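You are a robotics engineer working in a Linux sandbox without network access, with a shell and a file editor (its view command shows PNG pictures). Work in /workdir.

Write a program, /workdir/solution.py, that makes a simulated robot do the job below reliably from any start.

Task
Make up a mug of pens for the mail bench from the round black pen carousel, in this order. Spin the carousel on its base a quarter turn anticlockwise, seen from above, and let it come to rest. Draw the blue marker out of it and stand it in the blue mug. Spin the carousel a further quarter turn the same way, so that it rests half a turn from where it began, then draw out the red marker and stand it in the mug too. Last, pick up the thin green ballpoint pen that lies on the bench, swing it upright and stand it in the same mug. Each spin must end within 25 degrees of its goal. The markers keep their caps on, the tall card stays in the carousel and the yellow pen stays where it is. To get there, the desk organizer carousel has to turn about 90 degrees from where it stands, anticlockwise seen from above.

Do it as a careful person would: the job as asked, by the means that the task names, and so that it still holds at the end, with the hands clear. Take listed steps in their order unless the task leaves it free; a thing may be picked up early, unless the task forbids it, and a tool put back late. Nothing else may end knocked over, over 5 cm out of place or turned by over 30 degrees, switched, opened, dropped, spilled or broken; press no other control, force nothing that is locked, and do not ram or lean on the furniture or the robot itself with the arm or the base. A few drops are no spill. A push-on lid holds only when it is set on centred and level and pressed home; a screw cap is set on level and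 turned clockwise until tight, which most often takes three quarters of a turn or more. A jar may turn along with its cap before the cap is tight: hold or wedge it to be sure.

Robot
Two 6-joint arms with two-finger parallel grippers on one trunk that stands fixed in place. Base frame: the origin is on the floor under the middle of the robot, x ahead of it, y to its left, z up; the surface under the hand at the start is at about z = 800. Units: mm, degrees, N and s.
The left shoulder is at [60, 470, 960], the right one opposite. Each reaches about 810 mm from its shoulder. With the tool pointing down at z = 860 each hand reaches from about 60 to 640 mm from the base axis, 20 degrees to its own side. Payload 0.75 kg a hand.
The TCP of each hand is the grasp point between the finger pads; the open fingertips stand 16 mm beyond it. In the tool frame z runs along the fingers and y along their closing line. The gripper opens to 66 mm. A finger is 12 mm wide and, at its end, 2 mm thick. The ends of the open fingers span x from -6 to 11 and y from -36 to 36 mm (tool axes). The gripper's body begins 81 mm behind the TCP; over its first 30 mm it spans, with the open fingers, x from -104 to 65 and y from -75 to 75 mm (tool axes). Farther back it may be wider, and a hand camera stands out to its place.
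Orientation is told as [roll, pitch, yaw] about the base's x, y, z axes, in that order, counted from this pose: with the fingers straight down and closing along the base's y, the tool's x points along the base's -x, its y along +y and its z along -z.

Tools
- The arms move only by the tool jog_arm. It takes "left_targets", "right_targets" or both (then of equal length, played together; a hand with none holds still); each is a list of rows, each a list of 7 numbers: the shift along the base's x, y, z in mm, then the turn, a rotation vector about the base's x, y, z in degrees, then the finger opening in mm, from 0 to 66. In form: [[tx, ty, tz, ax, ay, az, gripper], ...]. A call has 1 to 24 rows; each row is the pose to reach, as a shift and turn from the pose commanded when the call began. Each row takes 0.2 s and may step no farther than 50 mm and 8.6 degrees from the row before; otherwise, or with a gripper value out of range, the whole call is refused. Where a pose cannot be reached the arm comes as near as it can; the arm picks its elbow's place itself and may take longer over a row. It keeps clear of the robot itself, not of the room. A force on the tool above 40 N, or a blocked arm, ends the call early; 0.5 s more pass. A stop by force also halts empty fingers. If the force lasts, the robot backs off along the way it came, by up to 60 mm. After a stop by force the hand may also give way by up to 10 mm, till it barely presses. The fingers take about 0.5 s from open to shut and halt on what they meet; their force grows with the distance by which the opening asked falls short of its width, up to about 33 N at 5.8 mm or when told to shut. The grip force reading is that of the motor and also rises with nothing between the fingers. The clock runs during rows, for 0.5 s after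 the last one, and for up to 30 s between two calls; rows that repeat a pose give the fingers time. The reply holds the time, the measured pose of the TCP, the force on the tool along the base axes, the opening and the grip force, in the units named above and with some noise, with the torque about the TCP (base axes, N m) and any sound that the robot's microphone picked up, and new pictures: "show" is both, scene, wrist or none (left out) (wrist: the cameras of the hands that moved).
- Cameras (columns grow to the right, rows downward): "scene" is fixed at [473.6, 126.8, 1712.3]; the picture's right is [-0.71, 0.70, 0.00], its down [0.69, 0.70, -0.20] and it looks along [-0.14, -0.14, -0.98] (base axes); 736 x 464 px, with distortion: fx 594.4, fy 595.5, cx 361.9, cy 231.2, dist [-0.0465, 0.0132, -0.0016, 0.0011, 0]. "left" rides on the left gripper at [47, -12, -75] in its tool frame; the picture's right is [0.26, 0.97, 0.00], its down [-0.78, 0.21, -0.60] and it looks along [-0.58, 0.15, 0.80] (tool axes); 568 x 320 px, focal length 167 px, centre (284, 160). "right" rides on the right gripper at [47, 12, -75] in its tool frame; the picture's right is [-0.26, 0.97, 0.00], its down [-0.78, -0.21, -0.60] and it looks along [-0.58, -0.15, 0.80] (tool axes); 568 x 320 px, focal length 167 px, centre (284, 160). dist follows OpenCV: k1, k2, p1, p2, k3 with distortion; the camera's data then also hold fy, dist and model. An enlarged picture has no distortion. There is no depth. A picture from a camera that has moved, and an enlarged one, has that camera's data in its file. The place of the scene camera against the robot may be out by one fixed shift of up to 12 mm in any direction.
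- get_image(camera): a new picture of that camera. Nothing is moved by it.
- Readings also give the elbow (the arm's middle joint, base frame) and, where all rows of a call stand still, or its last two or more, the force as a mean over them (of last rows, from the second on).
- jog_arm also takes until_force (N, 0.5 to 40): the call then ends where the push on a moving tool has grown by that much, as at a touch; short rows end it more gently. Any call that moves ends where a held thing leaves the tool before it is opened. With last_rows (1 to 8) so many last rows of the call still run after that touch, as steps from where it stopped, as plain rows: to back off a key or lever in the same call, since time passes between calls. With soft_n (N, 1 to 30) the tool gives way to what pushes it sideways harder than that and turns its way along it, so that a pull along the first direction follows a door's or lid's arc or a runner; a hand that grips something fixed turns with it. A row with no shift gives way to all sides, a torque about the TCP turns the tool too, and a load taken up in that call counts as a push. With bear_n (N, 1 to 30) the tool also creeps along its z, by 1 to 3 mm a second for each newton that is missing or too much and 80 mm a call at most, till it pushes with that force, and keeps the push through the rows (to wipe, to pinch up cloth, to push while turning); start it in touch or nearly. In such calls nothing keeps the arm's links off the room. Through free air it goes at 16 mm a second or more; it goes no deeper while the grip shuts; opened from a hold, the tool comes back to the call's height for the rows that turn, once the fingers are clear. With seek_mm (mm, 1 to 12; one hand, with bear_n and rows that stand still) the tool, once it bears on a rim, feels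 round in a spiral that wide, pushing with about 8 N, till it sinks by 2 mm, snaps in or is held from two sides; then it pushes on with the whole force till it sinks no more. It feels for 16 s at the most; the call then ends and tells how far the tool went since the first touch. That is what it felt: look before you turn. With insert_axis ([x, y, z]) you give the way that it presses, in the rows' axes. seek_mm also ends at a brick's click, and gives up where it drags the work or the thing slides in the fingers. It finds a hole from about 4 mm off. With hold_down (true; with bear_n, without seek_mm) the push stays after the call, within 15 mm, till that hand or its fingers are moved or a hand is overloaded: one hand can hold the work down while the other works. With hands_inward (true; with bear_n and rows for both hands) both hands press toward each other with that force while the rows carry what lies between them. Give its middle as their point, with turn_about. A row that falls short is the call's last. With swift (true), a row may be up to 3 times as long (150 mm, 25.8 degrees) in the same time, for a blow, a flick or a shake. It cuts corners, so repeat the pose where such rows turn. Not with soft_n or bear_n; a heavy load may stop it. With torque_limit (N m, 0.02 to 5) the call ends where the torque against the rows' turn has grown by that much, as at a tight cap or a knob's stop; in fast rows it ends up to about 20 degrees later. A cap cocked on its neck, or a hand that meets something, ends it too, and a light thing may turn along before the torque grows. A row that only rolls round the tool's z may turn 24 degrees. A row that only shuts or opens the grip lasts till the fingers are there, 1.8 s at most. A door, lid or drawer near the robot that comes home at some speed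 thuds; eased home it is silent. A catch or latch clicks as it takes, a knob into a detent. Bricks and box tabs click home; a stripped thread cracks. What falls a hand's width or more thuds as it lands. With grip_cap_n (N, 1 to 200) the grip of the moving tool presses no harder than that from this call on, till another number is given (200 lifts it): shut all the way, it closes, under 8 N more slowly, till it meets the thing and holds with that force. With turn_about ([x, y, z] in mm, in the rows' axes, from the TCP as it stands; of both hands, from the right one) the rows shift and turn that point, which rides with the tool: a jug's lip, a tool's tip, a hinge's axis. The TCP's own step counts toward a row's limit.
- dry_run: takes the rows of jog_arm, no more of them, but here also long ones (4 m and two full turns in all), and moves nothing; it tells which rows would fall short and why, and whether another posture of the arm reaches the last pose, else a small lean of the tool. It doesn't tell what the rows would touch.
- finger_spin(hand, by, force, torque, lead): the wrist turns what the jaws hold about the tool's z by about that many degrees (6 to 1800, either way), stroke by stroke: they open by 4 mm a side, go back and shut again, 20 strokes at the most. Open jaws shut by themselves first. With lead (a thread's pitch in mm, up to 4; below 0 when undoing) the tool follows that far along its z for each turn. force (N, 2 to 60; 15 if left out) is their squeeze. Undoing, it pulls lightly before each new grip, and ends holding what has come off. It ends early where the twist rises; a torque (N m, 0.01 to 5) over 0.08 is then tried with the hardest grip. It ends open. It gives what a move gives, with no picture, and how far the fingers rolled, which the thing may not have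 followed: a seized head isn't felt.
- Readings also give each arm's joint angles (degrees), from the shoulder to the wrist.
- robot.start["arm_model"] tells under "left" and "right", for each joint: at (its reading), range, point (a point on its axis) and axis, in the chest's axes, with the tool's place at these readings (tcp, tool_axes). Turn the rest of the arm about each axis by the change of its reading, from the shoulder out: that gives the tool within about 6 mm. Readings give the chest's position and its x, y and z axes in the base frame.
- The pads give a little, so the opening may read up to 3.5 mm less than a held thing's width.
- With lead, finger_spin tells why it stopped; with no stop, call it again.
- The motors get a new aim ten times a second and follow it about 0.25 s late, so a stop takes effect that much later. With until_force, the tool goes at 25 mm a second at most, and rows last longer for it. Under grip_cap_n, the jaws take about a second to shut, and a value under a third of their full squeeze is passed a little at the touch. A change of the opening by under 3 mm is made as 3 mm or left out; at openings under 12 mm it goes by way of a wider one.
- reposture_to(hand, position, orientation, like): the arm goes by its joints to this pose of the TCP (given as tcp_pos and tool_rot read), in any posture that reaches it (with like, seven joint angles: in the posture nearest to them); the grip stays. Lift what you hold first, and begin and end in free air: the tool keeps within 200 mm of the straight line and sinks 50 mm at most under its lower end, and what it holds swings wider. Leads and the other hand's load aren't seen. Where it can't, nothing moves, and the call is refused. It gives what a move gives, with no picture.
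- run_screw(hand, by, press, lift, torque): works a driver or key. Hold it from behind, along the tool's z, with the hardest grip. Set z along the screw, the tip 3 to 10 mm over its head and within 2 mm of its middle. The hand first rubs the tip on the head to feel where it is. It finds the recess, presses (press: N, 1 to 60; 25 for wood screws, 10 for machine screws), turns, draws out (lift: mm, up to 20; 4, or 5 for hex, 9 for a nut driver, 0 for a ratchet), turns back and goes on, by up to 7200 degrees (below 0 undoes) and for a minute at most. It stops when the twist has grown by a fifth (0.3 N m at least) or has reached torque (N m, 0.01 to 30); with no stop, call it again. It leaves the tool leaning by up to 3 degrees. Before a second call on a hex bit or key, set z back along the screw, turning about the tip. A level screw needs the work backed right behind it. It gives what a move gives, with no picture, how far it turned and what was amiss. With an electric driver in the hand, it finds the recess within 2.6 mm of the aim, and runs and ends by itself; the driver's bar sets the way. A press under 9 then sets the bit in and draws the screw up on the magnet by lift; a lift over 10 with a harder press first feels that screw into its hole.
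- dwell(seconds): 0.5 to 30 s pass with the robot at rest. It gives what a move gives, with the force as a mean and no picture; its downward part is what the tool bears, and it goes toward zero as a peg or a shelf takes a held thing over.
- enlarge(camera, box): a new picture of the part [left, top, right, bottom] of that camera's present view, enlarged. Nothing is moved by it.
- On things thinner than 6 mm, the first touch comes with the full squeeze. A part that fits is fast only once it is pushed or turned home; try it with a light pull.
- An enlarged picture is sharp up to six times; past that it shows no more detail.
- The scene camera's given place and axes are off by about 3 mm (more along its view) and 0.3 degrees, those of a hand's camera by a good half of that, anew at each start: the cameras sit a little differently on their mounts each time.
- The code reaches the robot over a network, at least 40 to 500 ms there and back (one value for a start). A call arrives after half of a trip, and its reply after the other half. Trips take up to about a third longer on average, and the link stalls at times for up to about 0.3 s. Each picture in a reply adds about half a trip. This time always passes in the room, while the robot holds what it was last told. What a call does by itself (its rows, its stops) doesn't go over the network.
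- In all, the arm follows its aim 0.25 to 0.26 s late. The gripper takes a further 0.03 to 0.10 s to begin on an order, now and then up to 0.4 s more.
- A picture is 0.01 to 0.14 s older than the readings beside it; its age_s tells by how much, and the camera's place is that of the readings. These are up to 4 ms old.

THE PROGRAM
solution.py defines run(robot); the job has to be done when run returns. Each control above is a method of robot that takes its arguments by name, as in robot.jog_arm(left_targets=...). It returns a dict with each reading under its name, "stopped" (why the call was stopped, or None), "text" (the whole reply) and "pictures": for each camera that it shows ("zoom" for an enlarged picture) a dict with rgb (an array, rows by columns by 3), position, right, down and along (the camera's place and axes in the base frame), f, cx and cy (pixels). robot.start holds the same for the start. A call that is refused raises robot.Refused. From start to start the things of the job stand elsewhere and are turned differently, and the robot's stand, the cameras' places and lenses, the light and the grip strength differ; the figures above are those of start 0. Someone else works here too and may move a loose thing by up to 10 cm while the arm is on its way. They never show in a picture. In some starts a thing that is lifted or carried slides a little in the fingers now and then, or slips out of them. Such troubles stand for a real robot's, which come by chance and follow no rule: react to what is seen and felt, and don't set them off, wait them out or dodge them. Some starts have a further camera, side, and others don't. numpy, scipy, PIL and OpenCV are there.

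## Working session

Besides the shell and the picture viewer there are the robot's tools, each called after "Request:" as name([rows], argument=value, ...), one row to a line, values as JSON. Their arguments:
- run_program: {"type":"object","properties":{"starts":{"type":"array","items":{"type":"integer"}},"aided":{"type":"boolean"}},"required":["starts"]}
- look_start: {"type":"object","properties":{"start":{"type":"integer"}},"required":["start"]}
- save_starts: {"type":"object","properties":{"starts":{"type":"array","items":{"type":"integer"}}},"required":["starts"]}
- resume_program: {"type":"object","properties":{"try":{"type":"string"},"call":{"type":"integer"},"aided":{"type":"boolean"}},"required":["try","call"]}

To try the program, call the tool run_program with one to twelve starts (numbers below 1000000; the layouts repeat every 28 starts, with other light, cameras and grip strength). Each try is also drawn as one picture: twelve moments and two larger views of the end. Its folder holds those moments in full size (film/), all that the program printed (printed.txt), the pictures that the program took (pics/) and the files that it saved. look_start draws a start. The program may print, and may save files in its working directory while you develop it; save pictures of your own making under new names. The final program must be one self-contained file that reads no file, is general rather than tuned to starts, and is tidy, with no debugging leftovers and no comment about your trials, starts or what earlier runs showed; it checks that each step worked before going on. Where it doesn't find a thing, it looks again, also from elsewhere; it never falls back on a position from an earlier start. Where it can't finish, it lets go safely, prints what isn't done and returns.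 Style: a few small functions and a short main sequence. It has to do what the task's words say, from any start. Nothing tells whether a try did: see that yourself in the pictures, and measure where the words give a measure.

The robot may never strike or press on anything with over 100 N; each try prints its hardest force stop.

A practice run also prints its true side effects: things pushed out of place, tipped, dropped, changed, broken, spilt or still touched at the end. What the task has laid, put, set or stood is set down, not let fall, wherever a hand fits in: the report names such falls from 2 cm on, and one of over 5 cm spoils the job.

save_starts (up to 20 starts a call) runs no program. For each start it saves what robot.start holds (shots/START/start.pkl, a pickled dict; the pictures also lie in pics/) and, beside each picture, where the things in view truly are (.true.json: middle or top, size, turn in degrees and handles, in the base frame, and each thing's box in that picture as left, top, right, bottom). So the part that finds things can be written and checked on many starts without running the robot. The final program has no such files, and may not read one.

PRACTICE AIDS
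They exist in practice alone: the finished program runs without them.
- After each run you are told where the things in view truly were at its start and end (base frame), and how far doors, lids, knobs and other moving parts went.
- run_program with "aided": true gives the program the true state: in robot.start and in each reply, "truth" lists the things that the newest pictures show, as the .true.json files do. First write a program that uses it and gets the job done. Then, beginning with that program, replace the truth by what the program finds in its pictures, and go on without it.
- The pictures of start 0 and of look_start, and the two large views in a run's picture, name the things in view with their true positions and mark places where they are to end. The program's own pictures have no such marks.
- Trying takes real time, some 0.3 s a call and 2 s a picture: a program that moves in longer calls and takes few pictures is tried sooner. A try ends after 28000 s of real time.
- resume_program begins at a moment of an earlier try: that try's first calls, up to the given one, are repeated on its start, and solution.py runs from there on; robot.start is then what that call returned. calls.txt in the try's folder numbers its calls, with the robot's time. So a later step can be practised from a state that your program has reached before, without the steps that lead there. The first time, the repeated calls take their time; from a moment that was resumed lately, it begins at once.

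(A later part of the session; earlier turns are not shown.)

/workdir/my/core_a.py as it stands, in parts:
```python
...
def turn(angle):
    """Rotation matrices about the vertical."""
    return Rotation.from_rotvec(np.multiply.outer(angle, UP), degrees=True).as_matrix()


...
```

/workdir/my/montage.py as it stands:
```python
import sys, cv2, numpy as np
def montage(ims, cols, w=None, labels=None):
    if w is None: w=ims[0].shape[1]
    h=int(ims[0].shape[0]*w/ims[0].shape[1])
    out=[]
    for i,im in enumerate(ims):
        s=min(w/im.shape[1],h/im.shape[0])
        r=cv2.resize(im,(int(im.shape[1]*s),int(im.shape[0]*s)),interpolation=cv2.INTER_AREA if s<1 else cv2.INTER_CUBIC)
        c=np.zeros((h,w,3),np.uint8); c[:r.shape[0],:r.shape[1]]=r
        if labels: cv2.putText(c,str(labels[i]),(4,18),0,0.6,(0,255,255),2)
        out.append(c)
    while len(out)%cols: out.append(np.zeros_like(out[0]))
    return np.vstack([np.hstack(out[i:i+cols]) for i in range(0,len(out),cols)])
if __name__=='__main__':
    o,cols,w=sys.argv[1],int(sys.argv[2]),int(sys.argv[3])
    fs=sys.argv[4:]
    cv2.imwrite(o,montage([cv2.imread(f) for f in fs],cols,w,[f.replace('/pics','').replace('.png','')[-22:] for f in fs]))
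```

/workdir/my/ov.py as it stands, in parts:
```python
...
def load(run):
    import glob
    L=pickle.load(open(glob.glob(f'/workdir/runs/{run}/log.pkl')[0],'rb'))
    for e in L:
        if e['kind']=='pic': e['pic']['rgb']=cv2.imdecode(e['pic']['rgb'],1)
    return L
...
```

Request:
run_program(starts=[21,22,23,24,25,26,27,43,44,47], aided=true)

```text
start 21: the program ran to its end; ended at 398 s after 248 calls; force stops 0; side effects: none; picture: runs/015_start21/film.png
truly, at the start (base frame, mm): desk organizer carousel middle [558.0, -31.0, 900.0], turned to 0.0 degrees (shut 0.0, open 360.0); marker pen middle [590.0, 60.0, 914.0], turned -180.0 degrees; mug top [405.0, 208.0, 807.0], turned -179.0 degrees; marker pen middle [560.0, -120.0, 914.0], turned -180.0 degrees; ballpoint pen middle [291.0, 96.0, 805.0], turned 49.0 degrees; weighing dish middle [390.0, -700.0, 821.0], turned 90.0 degrees; mug middle [387.0, 208.0, 847.0], turned -179.0 degrees; open mailing carton middle [390.0, -880.0, 835.0], turned -90.0 degrees; rate chart middle [499.0, -30.0, 999.0], turned 90.0 degrees; marker cap middle [590.0, 60.0, 1001.0], turned -180.0 degrees; envelope middle [370.0, -500.0, 801.0], turned 90.0 degrees; seed packet middle [600.0, -750.0, 801.0], turned -94.0 degrees; seed packet middle [600.0, -660.0, 801.0], turned -90.0 degrees; seed packet middle [600.0, -840.0, 801.0], turned -86.0 degrees; ballpoint pen middle [297.0, -105.0, 805.0], turned -180.0 degrees; marker cap middle [560.0, -120.0, 1001.0], turned -180.0 degrees
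truly, at the end (base frame, mm): desk organizer carousel middle [502.0, -25.0, 900.0], turned to 172.1 degrees (shut 0.0, open 360.0); marker pen middle [426.0, 208.0, 886.0], turned -1.0 degrees; mug top [405.0, 208.0, 807.0], turned -179.0 degrees; marker pen middle [421.0, 224.0, 888.0], turned 94.0 degrees; ballpoint pen middle [406.0, 187.0, 877.0], turned 24.0 degrees; envelope middle [370.0, -500.0, 801.0], turned 90.0 degrees; marker cap middle [462.0, 232.0, 965.0], turned 94.0 degrees; envelope middle [370.0, 600.0, 801.0], turned 90.0 degrees; marker cap middle [470.0, 217.0, 960.0], turned -1.0 degrees; mug middle [387.0, 208.0, 847.0], turned -179.0 degrees; ballpoint pen middle [297.0, -105.0, 805.0], turned -180.0 degrees; weighing dish middle [390.0, -700.0, 821.0], turned 90.0 degrees
truly, parts that move: desk organizer carousel turns from 0 (shut) to 360 (open) degrees: 0 at the start, 0 to 178.3 on the way, 172.1 at the end; mail bench middle drawer slides from 0 (shut) to 357 (open) mm: 0 at the start, 0 to 0 on the way, 0 at the end; postage meter ink cover turns from 0 (shut) to 100 (open) degrees: -0 at the start, -0 to -0 on the way, -0 at the end; postage meter start key slides from 0 (shut) to 3 (open) mm: -0 at the start, -0 to -0 on the way, -0 at the end; postage meter zero key slides from 0 (shut) to 3 (open) mm: -0 at the start, -0 to -0 on the way, -0 at the end; postage meter clear key slides from 0 (shut) to 3 (open) mm: -0 at the start, -0 to -0 on the way, -0 at the end
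6.3 193.6 775.4] up% [ 6.5 10.3 99.3] | foot err [  1.3 -14.4 -24.6] top err [  7.5  -4.6 -25.3]
  [244] survey_mug    right blue marker s=0.42 foot [378.3 194.4 807. ] up% [50.3 12.8 85.5] | foot err [-2.9 -4.5 -3.8] top err [-4.   0.2 -3.8]
  [244] survey_mug    right red marker  s=0.41 foot [379.9 211.1 807. ] up% [45.3 13.4 88.1] | foot err [ 0.1 -4.8 -3.6] top err [-2.9  3.7 -3.2]
  [244] survey_mug    right green pen   s=0.41 foot [447.9 204.7 807. ] up% [-38.1 -15.8  91.1] | mid err [15.2  6.6 -6.2] foot err [40.8 17.2 -0. ] true yaw,tilt,z [ 24.  91. 807.] az -158
  [246] find          scene carousel    s=0.79 foot [532.5 -30.6 800. ] up% [  0.   0. 100.] 
  [247] find          scene carousel    s=0.67 foot [532.8 -31.7 800. ] up% [  0.   0. 100.] 
  [248] angle 167 true [172.1]
Done: the carousel is half a turn round, and both markers and the green pen stand in the mug.

start 22: the program ran to its end; ended at 356 s after 229 calls; force stops 0; side effects: none; picture: runs/015_start22/film.png
truly, at the start (base frame, mm): desk organizer carousel middle [558.0, -31.0, 900.0], turned to 0.0 degrees (shut 0.0, open 360.0); marker pen middle [590.0, 60.0, 914.0], turned -180.0 degrees; mug top [377.0, 247.0, 807.0], turned 143.0 degrees; marker pen middle [560.0, -120.0, 914.0], turned -180.0 degrees; ballpoint pen middle [320.0, 101.0, 805.0], turned -81.0 degrees; rate chart middle [499.0, -30.0, 999.0], turned 90.0 degrees; marker cap middle [560.0, -120.0, 1001.0], turned -180.0 degrees; ballpoint pen middle [297.0, -105.0, 805.0], turned -180.0 degrees; mug middle [363.0, 258.0, 847.0], turned 143.0 degrees; marker cap middle [590.0, 60.0, 1001.0], turned -180.0 degrees; desk organizer middle [530.0, -30.0, 810.0], turned 90.0 degrees; parcel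 middle [600.0, -290.0, 830.0], turned -94.0 degrees; clipped report middle [590.0, 310.0, 801.0], turned -180.0 degrees
truly, at the end (base frame, mm): desk organizer carousel middle [502.0, -30.0, 900.0], turned to 181.2 degrees (shut 0.0, open 360.0); marker pen middle [402.0, 242.0, 892.0], turned -5.0 degrees; marker pen middle [384.0, 239.0, 892.0], turned 85.0 degrees; ballpoint pen middle [360.0, 250.0, 877.0], turned -100.0 degrees; marker cap middle [415.0, 237.0, 973.0], turned 85.0 degrees; marker cap middle [434.0, 243.0, 973.0], turned -5.0 degrees; envelope middle [370.0, -500.0, 801.0], turned 90.0 degrees; envelope middle [370.0, 600.0, 801.0], turned 90.0 degrees; mug middle [363.0, 258.0, 847.0], turned 143.0 degrees; ballpoint pen middle [297.0, -105.0, 805.0], turned -180.0 degrees; weighing dish middle [390.0, -700.0, 821.0], turned 90.0 degrees
truly, parts that move: desk organizer carousel turns from 0 (shut) to 360 (open) degrees: 0 at the start, 0 to 181.2 on the way, 181.2 at the end; postage meter ink cover turns from 0 (shut) to 100 (open) degrees: -0 at the start, -0 to -0 on the way, -0 at the end; postage meter start key slides from 0 (shut) to 3 (open) mm: -0 at the start, -0 to -0 on the way, -0 at the end; postage meter zero key slides from 0 (shut) to 3 (open) mm: -0 at the start, -0 to -0 on the way, -0 at the end; mail bench left drawer slides from 0 (shut) to 357 (open) mm: 0 at the start, 0 to 0 on the way, 0 at the end
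[381.1 256.3 792.1] up% [ 3.2  7.9 99.6] | foot err [ 4.1  9.3 -7.9] top err [ 7.1 16.7 -8.3]
  [225] survey_mug    right blue marker s=0.19 foot [355.1 238.5 807. ] up% [39.7  3.3 91.7] | foot err [ 2.5 -2.6 -2.8] top err [10.4  8.6 -6.1]
  [225] survey_mug    right red marker  s=0.58 foot [348.7 244.1 807. ] up% [34.5 -3.1 93.8] | foot err [-3.8  3.1 -2.8] top err [-6.3  1.4 -2. ]
  [225] survey_mug    right green pen   s=0.55 foot [365.5 274.4 807. ] up% [-10.8 -25.2  96.2] | mid err [-2.1  6.7 -2.7] foot err [ 5.5 24.4  0. ] true yaw,tilt,z [-100.   90.  807.] az -113
  [227] find          scene carousel    s=0.53 foot [524.3 -28.  800. ] up% [  0.   0. 100.] 
  [228] find          scene carousel    s=0.47 foot [524.9 -28.5 800. ] up% [  0.   0. 100.] 
  [229] angle 181 true [181.2]
Done: the carousel is half a turn round, and both markers and the green pen stand in the mug.

start 23: the program ran to its end; ended at 417 s after 225 calls; force stops 0; side effects: none; picture: runs/015_start23/film.png
truly, at the start (base frame, mm): desk organizer carousel middle [558.0, -31.0, 900.0], turned to 0.0 degrees (shut 0.0, open 360.0); marker pen middle [590.0, 60.0, 914.0], turned 180.0 degrees; mug top [431.0, 235.0, 807.0], turned -1.0 degrees; ballpoint pen middle [363.0, 236.0, 805.0], turned 93.0 degrees; rate chart middle [499.0, -30.0, 999.0], turned 90.0 degrees; mug middle [449.0, 235.0, 847.0], turned -1.0 degrees; ballpoint pen middle [297.0, -105.0, 805.0], turned -180.0 degrees; marker cap middle [560.0, -120.0, 1001.0], turned 180.0 degrees; marker cap middle [590.0, 60.0, 1001.0], turned 180.0 degrees; desk organizer middle [530.0, -30.0, 810.0], turned 90.0 degrees; clipped report middle [590.0, 310.0, 801.0], turned -180.0 degrees; parcel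 middle [600.0, -290.0, 830.0], turned -94.0 degrees; envelope middle [370.0, 600.0, 801.0], turned 90.0 degrees
truly, at the end (base frame, mm): desk organizer carousel middle [502.0, -29.0, 900.0], turned to 179.4 degrees (shut 0.0, open 360.0); marker pen middle [450.0, 238.0, 886.0], turned -49.0 degrees; mug top [430.0, 234.0, 807.0], turned 0.0 degrees; marker pen middle [451.0, 222.0, 889.0], turned 69.0 degrees; ballpoint pen middle [442.0, 255.0, 875.0], turned -5.0 degrees; envelope middle [370.0, -500.0, 801.0], turned 90.0 degrees; envelope middle [370.0, 600.0, 801.0], turned 90.0 degrees; marker cap middle [495.0, 246.0, 960.0], turned -49.0 degrees; marker cap middle [490.0, 228.0, 967.0], turned 69.0 degrees; mug middle [448.0, 234.0, 847.0], turned 0.0 degrees; ballpoint pen middle [297.0, -105.0, 805.0], turned -180.0 degrees; weighing dish middle [390.0, -700.0, 821.0], turned 90.0 degrees; parcel middle [610.0, -470.0, 835.0], turned -84.0 degrees
truly, parts that move: desk organizer carousel turns from 0 (shut) to 360 (open) degrees: 0 at the start, 0 to 179.4 on the way, 179.4 at the end; postage meter ink cover turns from 0 (shut) to 100 (open) degrees: -0 at the start, -0 to -0 on the way, -0 at the end; postage meter start key slides from 0 (shut) to 3 (open) mm: -0 at the start, -0 to -0 on the way, -0 at the end; postage meter funds key slides from 0 (shut) to 3 (open) mm: -0 at the start, -0 to -0 on the way, -0 at the end; mail bench left drawer slides from 0 (shut) to 357 (open) mm: 0 at the start, 0 to 0 on the way, 0 at the end
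foot [428.6 246.8 805.3] up% [ 4.8  3.2 99.8] | foot err [-1.4 12.8  5.3] top err [ 3.2 15.8  5.1]
  [221] survey_mug    right blue marker s=0.29 foot [405.8 235.6 807. ] up% [47.5  5.1 87.8] | foot err [ 1.4  5.7 -4.1] top err [-7.1 -2.5  1.4]
  [221] survey_mug    right red marker  s=0.53 foot [417.6 218.6 807. ] up% [39.1  5.1 91.9] | foot err [ 5.9  2.7 -3.5] top err [-5.1 -0.8  1.8]
  [221] survey_mug    right green pen   s=0.60 foot [404.5 239.  807. ] up% [41.9 12.6 89.9] | mid err [-8.2 -7.1 -5.1] foot err [-13.6 -18.1  -2.2] true yaw,tilt,z [ -5.  70. 807.] az 17
  [223] find          scene carousel    s=0.67 foot [528.9 -35.5 800. ] up% [  0.   0. 100.] 
  [224] find          scene carousel    s=0.59 foot [530.  -36.9 800. ] up% [  0.   0. 100.] 
  [225] angle 183 true [179.4]
Done: the carousel is half a turn round, and both markers and the green pen stand in the mug.

start 24: the program ran to its end; ended at 342 s after 222 calls; force stops 0; side effects: none; picture: runs/015_start24/film.png
truly, at the start (base frame, mm): desk organizer carousel middle [558.0, -31.0, 900.0], turned to 0.0 degrees (shut 0.0, open 360.0); marker pen middle [590.0, 60.0, 914.0], turned 180.0 degrees; mug top [414.0, 240.0, 807.0], turned 75.0 degrees; marker pen middle [560.0, -120.0, 914.0], turned 180.0 degrees; ballpoint pen middle [343.0, 139.0, 805.0], turned 92.0 degrees; rate chart middle [499.0, -30.0, 999.0], turned 90.0 degrees; marker cap middle [560.0, -120.0, 1001.0], turned 180.0 degrees; ballpoint pen middle [297.0, -105.0, 805.0], turned -180.0 degrees; marker cap middle [590.0, 60.0, 1001.0], turned 180.0 degrees; desk organizer middle [530.0, -30.0, 810.0], turned 90.0 degrees; mug middle [419.0, 257.0, 847.0], turned 75.0 degrees; parcel middle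 [600.0, -290.0, 830.0], turned -94.0 degrees; mail bench middle drawer middle [441.0, 0.0, 675.0], slid to 0.0 (shut 0.0, open 357.0)
truly, at the end (base frame, mm): desk organizer carousel middle [502.0, -29.0, 900.0], turned to 179.4 degrees (shut 0.0, open 360.0); marker pen middle [434.0, 242.0, 886.0], turned -71.0 degrees; mug top [414.0, 240.0, 807.0], turned 75.0 degrees; marker pen middle [433.0, 225.0, 890.0], turned 68.0 degrees; ballpoint pen middle [424.0, 257.0, 872.0], turned -178.0 degrees; envelope middle [370.0, -500.0, 801.0], turned 90.0 degrees; marker cap middle [480.0, 243.0, 960.0], turned -71.0 degrees; marker cap middle [471.0, 228.0, 968.0], turned 68.0 degrees; envelope middle [370.0, 600.0, 801.0], turned 90.0 degrees; mug middle [419.0, 257.0, 847.0], turned 75.0 degrees; ballpoint pen middle [297.0, -105.0, 805.0], turned -180.0 degrees; weighing dish middle [390.0, -700.0, 821.0], turned 90.0 degrees; parcel middle [610.0, -470.0, 835.0], turned -84.0 degrees
truly, parts that move: desk organizer carousel turns from 0 (shut) to 360 (open) degrees: 0 at the start, 0 to 179.4 on the way, 179.4 at the end; mail bench middle drawer slides from 0 (shut) to 357 (open) mm: 0 at the start, 0 to 0 on the way, 0 at the end; postage meter ink cover turns from 0 (shut) to 100 (open) degrees: -0 at the start, -0 to -0 on the way, -0 at the end; postage meter start key slides from 0 (shut) to 3 (open) mm: -0 at the start, -0 to -0 on the way, -0 at the end; postage meter zero key slides from 0 (shut) to 3 (open) mm: -0 at the start, -0 to -0 on the way, -0 at the end; mail bench left drawer slides from 0 (shut) to 357 (open) mm: 0 at the start, 0 to 0 on the way, 0 at the end
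6.7 248.4 795.6] up% [ 5.   6.  99.7] | foot err [ 2.7  8.4 -4.4] top err [ 7.4 14.1 -4.7]
  [218] survey_mug    right blue marker s=0.28 foot [381.3 239.6 807. ] up% [44.3  2.5 89.6] | foot err [-6.2 -1.4 -4.3] top err [-23.3   1.2   5.2]
  [218] survey_mug    right red marker  s=0.60 foot [388.3 218.5 807. ] up% [45.   4.1 89.2] | foot err [-6.2 -3.5 -3.9] top err [-3.7 -2.3 -5.2]
  [218] survey_mug    right green pen   s=0.41 foot [374.3 250.5 807. ] up% [55.7  4.5 82.9] | mid err [-10.7  -3.3  -7. ] foot err [-23.4  -5.6  -0.1] true yaw,tilt,z [-178.   68.  807.] az 5
  [220] find          scene carousel    s=0.69 foot [526.7 -33.4 800. ] up% [  0.   0. 100.] 
  [221] find          scene carousel    s=0.75 foot [528.  -33.5 800. ] up% [  0.   0. 100.] 
  [222] angle 182 true [179.4]
Done: the carousel is half a turn round, and both markers and the green pen stand in the mug.

start 25: the program ran to its end; ended at 419 s after 246 calls; force stops 0; side effects: none; picture: runs/015_start25/film.png
truly, at the start (base frame, mm): desk organizer carousel middle [608.0, 19.0, 900.0], turned to 0.0 degrees (shut 0.0, open 360.0); marker pen middle [640.0, 110.0, 914.0], turned 180.0 degrees; mug top [454.0, 294.0, 807.0], turned 72.0 degrees; marker pen middle [610.0, -70.0, 914.0], turned 180.0 degrees; ballpoint pen middle [338.0, 137.0, 805.0], turned -60.0 degrees; rate chart middle [549.0, 20.0, 999.0], turned 90.0 degrees; mug middle [460.0, 311.0, 847.0], turned 72.0 degrees; ballpoint pen middle [347.0, -55.0, 805.0], turned -180.0 degrees; marker cap middle [640.0, 110.0, 1001.0], turned 180.0 degrees; marker cap middle [610.0, -70.0, 1001.0], turned 180.0 degrees; desk organizer middle [580.0, 20.0, 810.0], turned 90.0 degrees; mail bench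 middle drawer middle [491.0, 50.0, 675.0], slid to 0.0 (shut 0.0, open 357.0); clipped report middle [640.0, 360.0, 801.0], turned -180.0 degrees
truly, at the end (base frame, mm): desk organizer carousel middle [552.0, 20.0, 900.0], turned to 179.9 degrees (shut 0.0, open 360.0); marker pen middle [479.0, 299.0, 892.0], turned -11.0 degrees; mug top [454.0, 294.0, 807.0], turned 72.0 degrees; marker pen middle [474.0, 282.0, 889.0], turned 61.0 degrees; ballpoint pen middle [434.0, 301.0, 877.0], turned -174.0 degrees; marker cap middle [510.0, 302.0, 974.0], turned -11.0 degrees; envelope middle [420.0, -450.0, 801.0], turned 90.0 degrees; marker cap middle [515.0, 284.0, 966.0], turned 61.0 degrees; mug middle [460.0, 311.0, 847.0], turned 72.0 degrees; envelope middle [420.0, 650.0, 801.0], turned 90.0 degrees; weighing dish middle [440.0, -650.0, 821.0], turned 90.0 degrees
truly, parts that move: desk organizer carousel turns from 0 (shut) to 360 (open) degrees: 0 at the start, 0 to 179.9 on the way, 179.9 at the end; mail bench middle drawer slides from 0 (shut) to 357 (open) mm: 0 at the start, 0 to 0 on the way, 0 at the end; postage meter ink cover turns from 0 (shut) to 100 (open) degrees: -0 at the start, -0 to -0 on the way, -0 at the end; postage meter start key slides from 0 (shut) to 3 (open) mm: -0 at the start, -0 to -0 on the way, -0 at the end; mail bench left drawer slides from 0 (shut) to 357 (open) mm: 0 at the start, 0 to 0 on the way, 0 at the end
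 303.7 789.9] up% [ 3.  10.  99.5] | foot err [  3.3   9.7 -10.1] top err [  6.1  19.2 -10.6]
  [241] survey_mug    right blue marker s=0.40 foot [454.5 312.2 807. ] up% [28.2 -1.  95.9] | foot err [ 6.6 16.2 -2.7] top err [-7.7  7.3  2.2]
  [241] survey_mug    right red marker  s=0.60 foot [423.6 283.  807. ] up% [47.2  5.4 88. ] | foot err [-9.   3.  -4.3] top err [-8.6  9.2 -4.9]
  [241] survey_mug    right green pen   s=0.54 foot [430.5 308.  807. ] up% [ -2.7  -1.2 100. ] | mid err [-5.4  6.2 -0. ] foot err [-3.5  7.   0. ] true yaw,tilt,z [-174.   90.  807.] az -157
  [244] find          scene carousel    s=0.32 foot [579.4  22.5 800. ] up% [  0.   0. 100.] 
  [245] find          scene carousel    s=0.23 foot [578.7  22.8 800. ] up% [  0.   0. 100.] 
  [246] angle 174 true [179.9]
Done: the carousel is half a turn round, and both markers and the green pen stand in the mug.

start 26: the program ran to its end; ended at 389 s after 263 calls; force stops 0; side effects: none; picture: runs/015_start26/film.png
truly, at the start (base frame, mm): desk organizer carousel middle [558.0, 19.0, 900.0], turned to 0.0 degrees (shut 0.0, open 360.0); marker pen middle [590.0, 110.0, 914.0], turned -180.0 degrees; mug top [416.0, 359.0, 807.0], turned -57.0 degrees; marker pen middle [560.0, -70.0, 914.0], turned -180.0 degrees; ballpoint pen middle [334.0, 192.0, 805.0], turned -97.0 degrees; rate chart middle [499.0, 20.0, 999.0], turned 90.0 degrees; ballpoint pen middle [297.0, -55.0, 805.0], turned -180.0 degrees; marker cap middle [560.0, -70.0, 1001.0], turned -180.0 degrees; mug middle [426.0, 344.0, 847.0], turned -57.0 degrees; marker cap middle [590.0, 110.0, 1001.0], turned -180.0 degrees; desk organizer middle [530.0, 20.0, 810.0], turned 90.0 degrees; parcel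 middle [600.0, -240.0, 830.0], turned -94.0 degrees; mail bench middle drawer middle [441.0, 50.0, 675.0], slid to 0.0 (shut 0.0, open 357.0); clipped report middle [590.0, 360.0, 801.0], turned -180.0 degrees; envelope middle [370.0, -450.0, 801.0], turned 90.0 degrees
truly, at the end (base frame, mm): desk organizer carousel middle [502.0, 21.0, 900.0], turned to 179.5 degrees (shut 0.0, open 360.0); marker pen middle [436.0, 356.0, 886.0], turned -51.0 degrees; marker pen middle [436.0, 373.0, 890.0], turned 50.0 degrees; ballpoint pen middle [410.0, 344.0, 877.0], turned -84.0 degrees; marker cap middle [473.0, 367.0, 969.0], turned 50.0 degrees; marker cap middle [482.0, 351.0, 960.0], turned -51.0 degrees; envelope middle [370.0, -450.0, 801.0], turned 90.0 degrees; mug middle [426.0, 344.0, 847.0], turned -57.0 degrees; envelope middle [370.0, 650.0, 801.0], turned 90.0 degrees; weighing dish middle [390.0, -650.0, 821.0], turned 90.0 degrees; parcel middle [610.0, -420.0, 835.0], turned -84.0 degrees
truly, parts that move: desk organizer carousel turns from 0 (shut) to 360 (open) degrees: 0 at the start, 0 to 179.5 on the way, 179.5 at the end; mail bench middle drawer slides from 0 (shut) to 357 (open) mm: 0 at the start, 0 to 0 on the way, 0 at the end; postage meter ink cover turns from 0 (shut) to 100 (open) degrees: -0 at the start, -0 to -0 on the way, -0 at the end; postage meter start key slides from 0 (shut) to 3 (open) mm: -0 at the start, -0 to -0 on the way, -0 at the end; postage meter zero key slides from 0 (shut) to 3 (open) mm: -0 at the start, -0 to -0 on the way, -0 at the end; mail bench left drawer slides from 0 (shut) to 357 (open) mm: 0 at the start, 0 to 0 on the way, 0 at the end
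ot [420.4 363.7 790.9] up% [ 3.2  6.5 99.7] | foot err [ 4.4  4.7 -9.1] top err [ 7.4 10.9 -9.3]
  [258] survey_mug    right blue marker s=0.50 foot [387.2 362.2 807. ] up% [49.4 -7.9 86.6] | foot err [-2.4  1.1 -4.4] top err [-9.1 -3.3 -0.8]
  [258] survey_mug    right red marker  s=0.50 foot [399.5 378.5 807. ] up% [39.6 -7.2 91.5] | foot err [ 0.7 -0.6 -3.5] top err [-4.7 -1.3 -1.1]
  [258] survey_mug    right green pen   s=0.52 foot [427.7 371.  807. ] up% [-17.1 -22.5  95.9] | mid err [ 5.7 11.3 -2.8] foot err [17.7 27.   0. ] true yaw,tilt,z [-84.  90. 807.] az -127
  [261] find          scene carousel    s=0.78 foot [526.9  18.5 800. ] up% [  0.   0. 100.] 
  [262] find          scene carousel    s=0.84 foot [528.1  17.7 800. ] up% [  0.   0. 100.] 
  [263] angle 180 true [179.5]
Done: the carousel is half a turn round, and both markers and the green pen stand in the mug.

start 27: the program ran to its end; ended at 503 s after 366 calls; force stops 0; side effects: none; picture: runs/015_start27/film.png
truly, at the start (base frame, mm): desk organizer carousel middle [558.0, 19.0, 900.0], turned to 0.0 degrees (shut 0.0, open 360.0); marker pen middle [590.0, 110.0, 914.0], turned -180.0 degrees; marker pen middle [560.0, -70.0, 914.0], turned -180.0 degrees; ballpoint pen middle [287.0, 181.0, 805.0], turned 75.0 degrees; rate chart middle [499.0, 20.0, 999.0], turned 90.0 degrees; ballpoint pen middle [297.0, -55.0, 805.0], turned -180.0 degrees; marker cap middle [560.0, -70.0, 1001.0], turned -180.0 degrees; marker cap middle [590.0, 110.0, 1001.0], turned -180.0 degrees; mug middle [435.0, 369.0, 847.0], turned 103.0 degrees; desk organizer middle [530.0, 20.0, 810.0], turned 90.0 degrees; parcel middle [600.0, -240.0, 830.0], turned -94.0 degrees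; mail bench middle drawer middle [441.0, 50.0, 675.0], slid to 0.0 (shut 0.0, open 357.0)
truly, at the end (base frame, mm): desk organizer carousel middle [502.0, 19.0, 900.0], turned to 182.9 degrees (shut 0.0, open 360.0); marker pen middle [462.0, 356.0, 890.0], turned -44.0 degrees; marker pen middle [459.0, 339.0, 889.0], turned 73.0 degrees; ballpoint pen middle [447.0, 367.0, 871.0], turned -172.0 degrees; marker cap middle [499.0, 360.0, 969.0], turned -44.0 degrees; envelope middle [370.0, -450.0, 801.0], turned 90.0 degrees; marker cap middle [500.0, 341.0, 966.0], turned 73.0 degrees; mug middle [435.0, 369.0, 847.0], turned 103.0 degrees; envelope middle [370.0, 650.0, 801.0], turned 90.0 degrees; weighing dish middle [390.0, -650.0, 821.0], turned 90.0 degrees; parcel middle [610.0, -420.0, 835.0], turned -84.0 degrees
truly, parts that move: desk organizer carousel turns from 0 (shut) to 360 (open) degrees: 0 at the start, 0 to 182.9 on the way, 182.9 at the end; mail bench middle drawer slides from 0 (shut) to 357 (open) mm: 0 at the start, 0 to 0 on the way, 0 at the end; postage meter ink cover turns from 0 (shut) to 100 (open) degrees: -0 at the start, -0 to -0 on the way, -0 at the end; postage meter start key slides from 0 (shut) to 3 (open) mm: -0 at the start, -0 to -0 on the way, -0 at the end; postage meter zero key slides from 0 (shut) to 3 (open) mm: -0 at the start, -0 to -0 on the way, -0 at the end; mail bench left drawer slides from 0 (shut) to 357 (open) mm: 0 at the start, 0 to 0 on the way, 0 at the end
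48.9 -87.2   0. ] | mid err [ 87.6 -11.2 -66. ] foot err [88.2 45.1 -4.8] true yaw,tilt,z [-172.   61.  807.] az -119
  [362] find          right green pen   s=0.16 foot [629.  467.4 776.6] up% [-50.7 -86.2   0. ] | mid err [146.5  40.1 -94.4] foot err [148.4  95.7 -33.2] true yaw,tilt,z [-172.   61.  807.] az -120
  [364] find          right green pen   s=0.22 foot [579.3 472.2 805. ] up% [ -7.6 -99.7   0. ] | mid err [127.   35.4 -66. ] foot err [ 98.7 100.4  -4.8] true yaw,tilt,z [-172.   61.  807.] az -94
  [365] find          right green pen   s=0.22 foot [579.1 472.5 805.2] up% [ -9.4 -99.6   0. ] | mid err [125.5  35.8 -65.8] foot err [ 98.5 100.8  -4.5] true yaw,tilt,z [-172.   61.  807.] az -95
Setback while trying to stand the green pen in the mug: the green pen is not to be seen
Not done: stand the green pen in the mug; see that the carousel still rests at half a turn

start 43: the program ran to its end; ended at 379 s after 244 calls; force stops 0; side effects: none; picture: runs/015_start43/film.png
truly, at the start (base frame, mm): desk organizer carousel middle [558.0, -81.0, 900.0], turned to 0.0 degrees (shut 0.0, open 360.0); marker pen middle [590.0, 10.0, 914.0], turned 180.0 degrees; mug top [450.0, 130.0, 807.0], turned 90.0 degrees; marker pen middle [560.0, -170.0, 914.0], turned 180.0 degrees; ballpoint pen middle [331.0, 165.0, 805.0], turned 131.0 degrees; rate chart middle [499.0, -80.0, 999.0], turned 90.0 degrees; ballpoint pen middle [297.0, -155.0, 805.0], turned -180.0 degrees; mug middle [450.0, 148.0, 847.0], turned 90.0 degrees; marker cap middle [560.0, -170.0, 1001.0], turned 180.0 degrees; marker cap middle [590.0, 10.0, 1001.0], turned 180.0 degrees; desk organizer middle [530.0, -80.0, 810.0], turned 90.0 degrees
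truly, at the end (base frame, mm): desk organizer carousel middle [486.0, -78.0, 900.0], turned to 176.0 degrees (shut 0.0, open 360.0); marker pen middle [470.0, 130.0, 886.0], turned -73.0 degrees; mug top [450.0, 130.0, 807.0], turned 90.0 degrees; marker pen middle [471.0, 146.0, 895.0], turned 94.0 degrees; ballpoint pen middle [454.0, 151.0, 876.0], turned 13.0 degrees; envelope middle [370.0, 550.0, 801.0], turned 90.0 degrees; envelope middle [370.0, -550.0, 801.0], turned 90.0 degrees; ballpoint pen middle [297.0, -155.0, 805.0], turned -180.0 degrees; marker cap middle [490.0, 141.0, 980.0], turned 94.0 degrees; rate chart middle [546.0, -81.0, 999.0], turned -93.0 degrees; parcel middle [600.0, -340.0, 830.0], turned -94.0 degrees
truly, parts that move: desk organizer carousel turns from 0 (shut) to 360 (open) degrees: 0 at the start, 0 to 185.5 on the way, 176 at the end; mail bench middle drawer slides from 0 (shut) to 357 (open) mm: 0 at the start, 0 to 0 on the way, 0 at the end; postage meter clear key slides from 0 (shut) to 3 (open) mm: -0 at the start, -0 to -0 on the way, -0 at the end; postage meter zero key slides from 0 (shut) to 3 (open) mm: -0 at the start, -0 to -0 on the way, -0 at the end; postage meter seven key slides from 0 (shut) to 3 (open) mm: -0 at the start, -0 to -0 on the way, -0 at the end; postage meter ink cover turns from 0 (shut) to 100 (open) degrees: -0 at the start, -0 to -0 on the way, -0 at the end; postage meter start key slides from 0 (shut) to 3 (open) mm: -0 at the start, -0 to -0 on the way, -0 at the end; mail bench left drawer slides from 0 (shut) to 357 (open) mm: 0 at the start, 0 to 0 on the way, 0 at the end
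.3 127.4 774.6] up% [ 7.3  8.6 99.4] | foot err [  2.3  -2.6 -25.4] top err [  9.2   5.6 -26. ]
  [240] survey_mug    right blue marker s=0.44 foot [417.8 120.3 807. ] up% [51.  -0.1 86. ] | foot err [ -6.9 -10.7  -3.5] top err [-7.9 -8.7 -3. ]
  [240] survey_mug    right red marker  s=0.53 foot [449.9 142.1 807. ] up% [20.9 -5.6 97.6] | foot err [-2.  -9.  -2.3] top err [-3.8 -8.7 -1.8]
  [240] survey_mug    right green pen   s=0.64 foot [431.7 137.5 807. ] up% [24.8  6.3 96.7] | mid err [-5.  -9.1 -1.3] foot err [ -7.  -10.   -0.8] true yaw,tilt,z [ 13.  77. 807.] az 14
  [242] find          scene carousel    s=0.68 foot [501.5 -84.  800. ] up% [  0.   0. 100.] 
  [243] find          scene carousel    s=0.67 foot [501.9 -85.8 800. ] up% [  0.   0. 100.] 
  [244] angle 181 true [176.0]
Done: the carousel is half a turn round, and both markers and the green pen stand in the mug.

start 44: the program ran to its end; ended at 410 s after 241 calls; force stops 0; side effects: none; picture: runs/015_start44/film.png
truly, at the start (base frame, mm): desk organizer carousel middle [608.0, 19.0, 900.0], turned to 0.0 degrees (shut 0.0, open 360.0); marker pen middle [640.0, 110.0, 914.0], turned -180.0 degrees; mug top [421.0, 337.0, 807.0], turned 79.0 degrees; marker pen middle [610.0, -70.0, 914.0], turned -180.0 degrees; ballpoint pen middle [373.0, 245.0, 805.0], turned -167.0 degrees; ballpoint pen middle [347.0, -55.0, 805.0], turned -180.0 degrees; rate chart middle [549.0, 20.0, 999.0], turned 90.0 degrees; marker cap middle [610.0, -70.0, 1001.0], turned -180.0 degrees; mug middle [424.0, 355.0, 847.0], turned 79.0 degrees; marker cap middle [640.0, 110.0, 1001.0], turned -180.0 degrees; desk organizer middle [580.0, 20.0, 810.0], turned 90.0 degrees
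truly, at the end (base frame, mm): desk organizer carousel middle [552.0, 21.0, 900.0], turned to 179.0 degrees (shut 0.0, open 360.0); marker pen middle [441.0, 340.0, 886.0], turned -34.0 degrees; marker pen middle [441.0, 323.0, 890.0], turned 61.0 degrees; ballpoint pen middle [415.0, 351.0, 877.0], turned 83.0 degrees; marker cap middle [477.0, 329.0, 969.0], turned 61.0 degrees; marker cap middle [486.0, 346.0, 960.0], turned -34.0 degrees; envelope middle [420.0, -450.0, 801.0], turned 90.0 degrees; mug middle [424.0, 355.0, 847.0], turned 79.0 degrees; envelope middle [420.0, 650.0, 801.0], turned 90.0 degrees; weighing dish middle [440.0, -650.0, 821.0], turned 90.0 degrees
truly, parts that move: desk organizer carousel turns from 0 (shut) to 360 (open) degrees: 0 at the start, 0 to 179 on the way, 179 at the end; mail bench middle drawer slides from 0 (shut) to 357 (open) mm: 0 at the start, 0 to 0 on the way, 0 at the end; mail bench left drawer slides from 0 (shut) to 357 (open) mm: 0 at the start, 0 to 0 on the way, 0 at the end; postage meter ink cover turns from 0 (shut) to 100 (open) degrees: -0 at the start, -0 to -0 on the way, -0 at the end; postage meter start key slides from 0 (shut) to 3 (open) mm: -0 at the start, -0 to -0 on the way, -0 at the end; postage meter zero key slides from 0 (shut) to 3 (open) mm: -0 at the start, -0 to -0 on the way, -0 at the end
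326.8 789.1] up% [11.4  7.8 99. ] | foot err [  0.7 -10.2 -10.9] top err [ 11.5  -2.8 -11.8]
  [236] survey_mug    right blue marker s=0.28 foot [392.6 333.7 807. ] up% [42.5  9.2 90. ] | foot err [-2.8 -0.2 -4. ] top err [-21.4   4.4   5.6]
  [236] survey_mug    right red marker  s=0.62 foot [404.7 318.1 807. ] up% [40.2  7.4 91.3] | foot err [ 0.1  1.1 -3.1] top err [-2.2  2.2 -2.2]
  [236] survey_mug    right green pen   s=0.48 foot [393.9 320.1 807. ] up% [17.2 29.8 93.9] | mid err [ -9.1 -10.1  -4.3] foot err [-21.1 -30.9   0. ] true yaw,tilt,z [ 83.  90. 807.] az 60
  [239] find          scene carousel    s=0.78 foot [578.1  21.1 800. ] up% [  0.   0. 100.] 
  [240] find          scene carousel    s=0.75 foot [579.1  19.4 800. ] up% [  0.   0. 100.] 
  [241] angle 180 true [179.0]
Done: the carousel is half a turn round, and both markers and the green pen stand in the mug.

start 47: the program ran to its end; ended at 418 s after 216 calls; force stops 0; side effects: none; picture: runs/015_start47/film.png
truly, at the start (base frame, mm): desk organizer carousel middle [608.0, -31.0, 900.0], turned to 0.0 degrees (shut 0.0, open 360.0); marker pen middle [640.0, 60.0, 914.0], turned -180.0 degrees; mug top [441.0, 273.0, 807.0], turned -98.0 degrees; marker pen middle [610.0, -120.0, 914.0], turned -180.0 degrees; ballpoint pen middle [311.0, 54.0, 805.0], turned -82.0 degrees; mug middle [438.0, 255.0, 847.0], turned -98.0 degrees; ballpoint pen middle [347.0, -105.0, 805.0], turned -180.0 degrees; rate chart middle [549.0, -30.0, 999.0], turned 90.0 degrees; marker cap middle [640.0, 60.0, 1001.0], turned -180.0 degrees; marker cap middle [610.0, -120.0, 1001.0], turned -180.0 degrees; desk organizer middle [580.0, -30.0, 810.0], turned 90.0 degrees; clipped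 report middle [640.0, 310.0, 801.0], turned -180.0 degrees; mail bench middle drawer middle [491.0, 0.0, 675.0], slid to 0.0 (shut 0.0, open 357.0); parcel middle [650.0, -290.0, 830.0], turned -94.0 degrees; envelope middle [420.0, -500.0, 801.0], turned 90.0 degrees
truly, at the end (base frame, mm): desk organizer carousel middle [563.0, -31.0, 900.0], turned to 171.2 degrees (shut 0.0, open 360.0); marker pen middle [462.0, 286.0, 890.0], turned -31.0 degrees; mug top [441.0, 273.0, 807.0], turned -98.0 degrees; marker pen middle [464.0, 268.0, 889.0], turned 54.0 degrees; ballpoint pen middle [442.0, 271.0, 873.0], turned -178.0 degrees; marker cap middle [493.0, 304.0, 970.0], turned -31.0 degrees; marker cap middle [499.0, 286.0, 967.0], turned 54.0 degrees; envelope middle [420.0, -500.0, 801.0], turned 90.0 degrees; envelope middle [420.0, 600.0, 801.0], turned 90.0 degrees; mug middle [438.0, 255.0, 847.0], turned -98.0 degrees; ballpoint pen middle [347.0, -105.0, 805.0], turned -180.0 degrees
truly, parts that move: desk organizer carousel turns from 0 (shut) to 360 (open) degrees: 0 at the start, 0 to 171.2 on the way, 171.2 at the end; mail bench middle drawer slides from 0 (shut) to 357 (open) mm: 0 at the start, 0 to 0 on the way, 0 at the end; mail bench left drawer slides from 0 (shut) to 357 (open) mm: 0 at the start, 0 to 0 on the way, 0 at the end; postage meter ink cover turns from 0 (shut) to 100 (open) degrees: -0 at the start, -0 to -0 on the way, -0 at the end; postage meter start key slides from 0 (shut) to 3 (open) mm: -0 at the start, -0 to -0 on the way, -0 at the end; postage meter zero key slides from 0 (shut) to 3 (open) mm: -0 at the start, -0 to -0 on the way, -0 at the end; label printer print key slides from 0 (shut) to 3 (open) mm: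 -0 at the start, -0 to -0 on the way, -0 at the end; postage meter clear key slides from 0 (shut) to 3 (open) mm: -0 at the start, -0 to -0 on the way, -0 at the end
[440.3 270.6 770.6] up% [-5.2 14.  98.9] | foot err [ -0.7  -2.4 -29.4] top err [ -5.7  10.9 -30.5]
  [212] survey_mug    right blue marker s=0.36 foot [433.9 279.1 807. ] up% [30.9 14.6 94. ] | foot err [ 3.1 11.2 -2.7] top err [-5.9 -0.7  2.8]
  [212] survey_mug    right red marker  s=0.47 foot [436.5 254.9 807. ] up% [32.8 17.5 92.8] | foot err [ 7.8  5.1 -3.4] top err [-6.8 -1.1  3.7]
  [212] survey_mug    right green pen   s=0.47 foot [408.5 264.7 807. ] up% [39.6  6.2 91.6] | mid err [-5.8 -2.  -1.9] foot err [-5.  -5.3 -2.1] true yaw,tilt,z [-178.   66.  807.] az 9
  [214] find          scene carousel    s=0.34 foot [592.1 -41.4 800. ] up% [  0.   0. 100.] 
  [215] find          scene carousel    s=0.23 foot [589.  -39.3 800. ] up% [  0.   0. 100.] 
  [216] angle 174 true [171.2]
Done: the carousel is half a turn round, and both markers and the green pen stand in the mug.
```

```bash
cd /workdir && for s in 21 22 23 24 25 26 27 43 44 47; do echo "== $s"; grep -h "Setback\|jog \|gap " runs/015_start$s/printed.txt | cut -c1-170 | head -14; done; python3 - <<'EOF'
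import sys,glob; sys.path.insert(0,'/workdir/my')
from ov import *
np.set_printoptions(precision=0,suppress=True,linewidth=200)
for f in sorted(glob.glob('/workdir/runs/01[245]*/log.pkl')):
    run=f.split('/')[-2]; L=pickle.load(open(f,'rb')); last=None; o=[]
    for e in L:
        if 'truth' not in e: continue
        c=[t for t in e['truth'] if t['name']=='desk organizer carousel']
        if c:
            t=c[0]; pv=np.array(t['centre'][:2])-(turn(t['now'])@(28,-1,0))[:2]
            if last is None: last=(pv,t['now'])
            if np.linalg.norm(pv-last[0])>2.5 or t['now']<last[1]-1.5: o.append(f"[{e['call']} {e.get('side','pic')}] {pv-last[0]} {t['now']-last[1]:.0f}"); last=(pv,t['now'])
            last=(last[0],max(last[1],t['now']))
    print(run,o)
EOF
```

```text
== 21
       gap 14.7 tcp [427.0, 15.7, 999.1] J [44.5, 17.9, 0.0, 99.6, 87.4, 19.7, -105.2]
  [77] jog left f=10 [] [  0.5   0.1 -13.9]
       gap 12.6 tcp [491.4, 36.0, 1000.2] J [36.2, 24.2, 0.0, 91.3, 87.1, 28.6, -106.7]
  [169] jog left f=10 [] [  0.9  -0.5 -15.6]
  [202] jog left f=13 [] [ 0.5 -0.1 -8.2]
       gap 8.3 tcp [256.0, 41.1, 819.1] J [74.6, 41.0, 0.0, 78.4, -23.2, 73.7, -54.0]
  [231] jog left f=9 [] [ -0.1  -1.3 -14.4]
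== 22
       gap 13.9 tcp [450.4, 31.8, 1012.4] J [36.9, 21.0, 0.0, 92.1, 76.5, 36.8, -88.0]
  [80] jog left f=8 [] [  0.4  -0.8 -14.5]
       gap 14.6 tcp [503.9, 58.1, 1030.7] J [30.6, 25.4, 0.0, 80.0, 65.1, 45.0, -78.3]
  [154] jog left f=9 [] [  1.4  -0.6 -13.5]
  [192] jog left f=8 [] [ 4.2 -8.  -6.4]
       gap 8.4 tcp [322.2, 50.9, 818.2] J [59.5, 44.6, 0.0, 68.4, -3.9, 77.2, -16.4]
  [212] jog left f=7 [] [  0.9  -1.4 -19.6]
== 23
       gap 14.8 tcp [445.9, 27.6, 1010.3] J [40.9, 18.3, 0.0, 96.8, 80.7, 24.6, -96.4]
  [73] jog left f=10 [] [  0.8  -0.7 -10.8]
       gap 13.0 tcp [509.7, 50.1, 1020.8] J [33.0, 24.2, 0.0, 87.5, 81.2, 32.7, -98.7]
  [150] jog left f=10 [] [  0.4   0.1 -10.4]
  [190] jog left f=9 [] [  3.   -1.2 -10.1]
       gap 8.5 tcp [367.8, 275.3, 818.3] J [18.1, 16.2, 0.0, 126.0, 46.4, 38.3, 68.4]
  [208] jog left f=10 [] [  0.8  -0.8 -16.9]
== 24
       gap 14.9 tcp [443.1, 27.2, 1003.1] J [39.8, 19.6, 0.0, 95.1, 76.1, 29.4, -86.6]
  [72] jog left f=10 [] [  1.4   0.2 -13.8]
       gap 14.6 tcp [502.6, 54.4, 1016.1] J [32.4, 24.0, 0.0, 86.8, 74.3, 36.2, -86.9]
  [147] jog left f=9 [] [ 1.  -0.3 -9.5]
  [186] jog left f=9 [] [  2.2  -2.6 -10.7]
       gap 8.4 tcp [346.3, 100.2, 817.0] J [55.7, 41.8, 0.0, 74.8, -8.3, 76.9, -28.6]
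  [205] jog left f=10 [] [ 1.9 -0.6 -4.1]
== 25
       gap 14.7 tcp [487.7, 67.2, 1005.9] J [33.3, 20.2, 0.0, 94.2, 77.4, 31.5, -97.1]
  [72] jog left f=8 [] [  0.1  -0.4 -12.8]
       gap 13.9 tcp [552.7, 97.6, 1017.8] J [28.8, 23.5, 0.0, 87.8, 76.3, 27.3, -92.9]
  [163] jog left f=7 [] [ 0.5 -0.6 -9.8]
  [206] jog left f=8 [] [  3.9  -6.  -11.5]
       gap 8.4 tcp [360.3, 92.0, 816.4] J [52.7, 44.6, 0.0, 69.2, -3.0, 79.2, -11.0]
  [227] jog left f=7 [] [ 0.8 -0.6 -6. ]
== 26
       gap 16.4 tcp [434.8, 80.7, 994.4] J [35.7, 12.9, 0.0, 108.2, 90.6, 29.1, -109.4]
  [79] jog left f=6 [] [ -0.4  -0.6 -14.3]
       gap 16.4 tcp [493.9, 107.0, 1002.2] J [25.2, 21.9, 0.0, 92.9, 76.5, 47.6, -104.4]
  [172] jog left f=8 [] [  0.6  -0.1 -14. ]
  [212] jog left f=9 [] [  1.4  -2.2 -10.7]
       gap 8.4 tcp [333.2, 141.2, 817.0] J [57.9, 37.5, 0.0, 85.3, -17.2, 75.6, -34.4]
  [243] jog left f=8 [] [  1.4   0.9 -28. ]
== 27
       gap 16.3 tcp [444.5, 84.0, 1009.4] J [31.6, 15.2, 0.0, 102.1, 81.4, 40.0, -99.3]
  [74] jog left f=7 [] [ 1.   0.2 -9.5]
       gap 16.3 tcp [498.0, 109.4, 1026.8] J [23.3, 24.7, 0.0, 82.1, 66.7, 59.3, -89.3]
  [156] jog left f=8 [] [  1.    0.3 -10.6]
  [196] jog left f=10 [] [  2.4  -2.8 -10. ]
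       gap 8.4 tcp [274.5, 131.6, 818.4] J [65.1, 33.6, 0.0, 92.2, -15.8, 73.4, -30.7]
  [219] jog left f=12 [] [ 2.3 -0.2 -4.6]
Setback while trying to stand the green pen in the mug: the green pen is not to be seen
Setback while trying to stand the green pen in the mug: the green pen is not to be seen
Setback while trying to stand the green pen in the mug: the green pen is not to be seen
Setback while trying to stand the green pen in the mug: the green pen is not to be seen
Setback while trying to stand the green pen in the mug: the green pen is not to be seen
Setback while trying to stand the green pen in the mug: the green pen is not to be seen
== 43
       gap 15.1 tcp [441.5, -24.6, 1007.3] J [58.9, 24.5, 0.0, 86.9, -69.5, 22.4, 80.2]
  [78] jog left f=10 [] [  1.2   0.1 -11.7]
       gap 15.6 tcp [499.5, -1.5, 1007.0] J [38.4, 29.6, 0.0, 81.5, 81.2, 29.2, -91.9]
  [160] jog left f=8 [] [  0.2  -0.4 -12.4]
  [198] jog left f=10 [] [ 2.8 -2.7 -9.8]
       gap 8.3 tcp [305.5, 192.9, 817.7] J [48.4, 11.6, 0.0, 130.2, 0.6, 19.0, -164.7]
  [225] jog left f=8 [] [  1.1  -1.  -21.6]
== 44
       gap 14.9 tcp [502.6, 88.4, 1019.5] J [28.5, 20.7, 0.0, 92.3, 78.9, 39.2, -92.8]
  [71] jog left f=9 [] [  0.9  -0.3 -11.3]
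       gap 15.1 tcp [564.5, 123.6, 1029.5] J [24.0, 23.5, 0.0, 85.8, 74.9, 35.1, -86.2]
  [154] jog left f=9 [] [  0.8   0.2 -12.5]
  [192] jog left f=13 [] [  2.3  -2.4 -14.3]
       gap 8.4 tcp [324.1, 239.1, 812.6] J [54.5, 15.0, 0.0, 128.7, -44.2, 35.7, -71.8]
  [222] jog left f=13 [] [ 2.5 -0.4 -4.3]
== 47
       gap 14.8 tcp [503.2, 22.4, 1009.4] J [36.1, 27.4, 0.0, 82.2, 71.6, 31.9, -84.3]
  [64] jog left f=10 [] [  0.1  -0.6 -14.8]
       gap 12.5 tcp [580.1, 44.2, 1031.9] J [33.1, 31.4, 0.0, 77.9, 96.3, 21.4, -102.1]
  [147] jog left f=8 [] [  0.8  -0.1 -13.4]
  [179] jog left f=14 [] [  2.6  -3.5 -11.8]
       gap 8.4 tcp [302.1, 105.1, 817.0] J [50.3, 20.6, 0.0, 117.3, 35.3, 24.1, 116.2]
  [199] jog left f=7 [] [ 1.8 -1.1 -6.2]
012_start3 []
012_start8 []
014_start14 []
014_start15 []
014_start16 []
014_start17 []
014_start18 []
014_start19 ['[13 right] [ 4. -2.] 10']
014_start20 []
015_start21 ['[138 left] [-0.  0.] -6']
015_start22 []
015_start23 []
015_start24 []
015_start25 []
015_start26 ['[142 left] [-0. -1.] -4']
015_start27 []
015_start43 ['[139 left] [-7. -0.] 2', '[140 left] [-9. -1.] -10']
015_start44 []
015_start47 ['[12 right] [10. -4.] 10']
```

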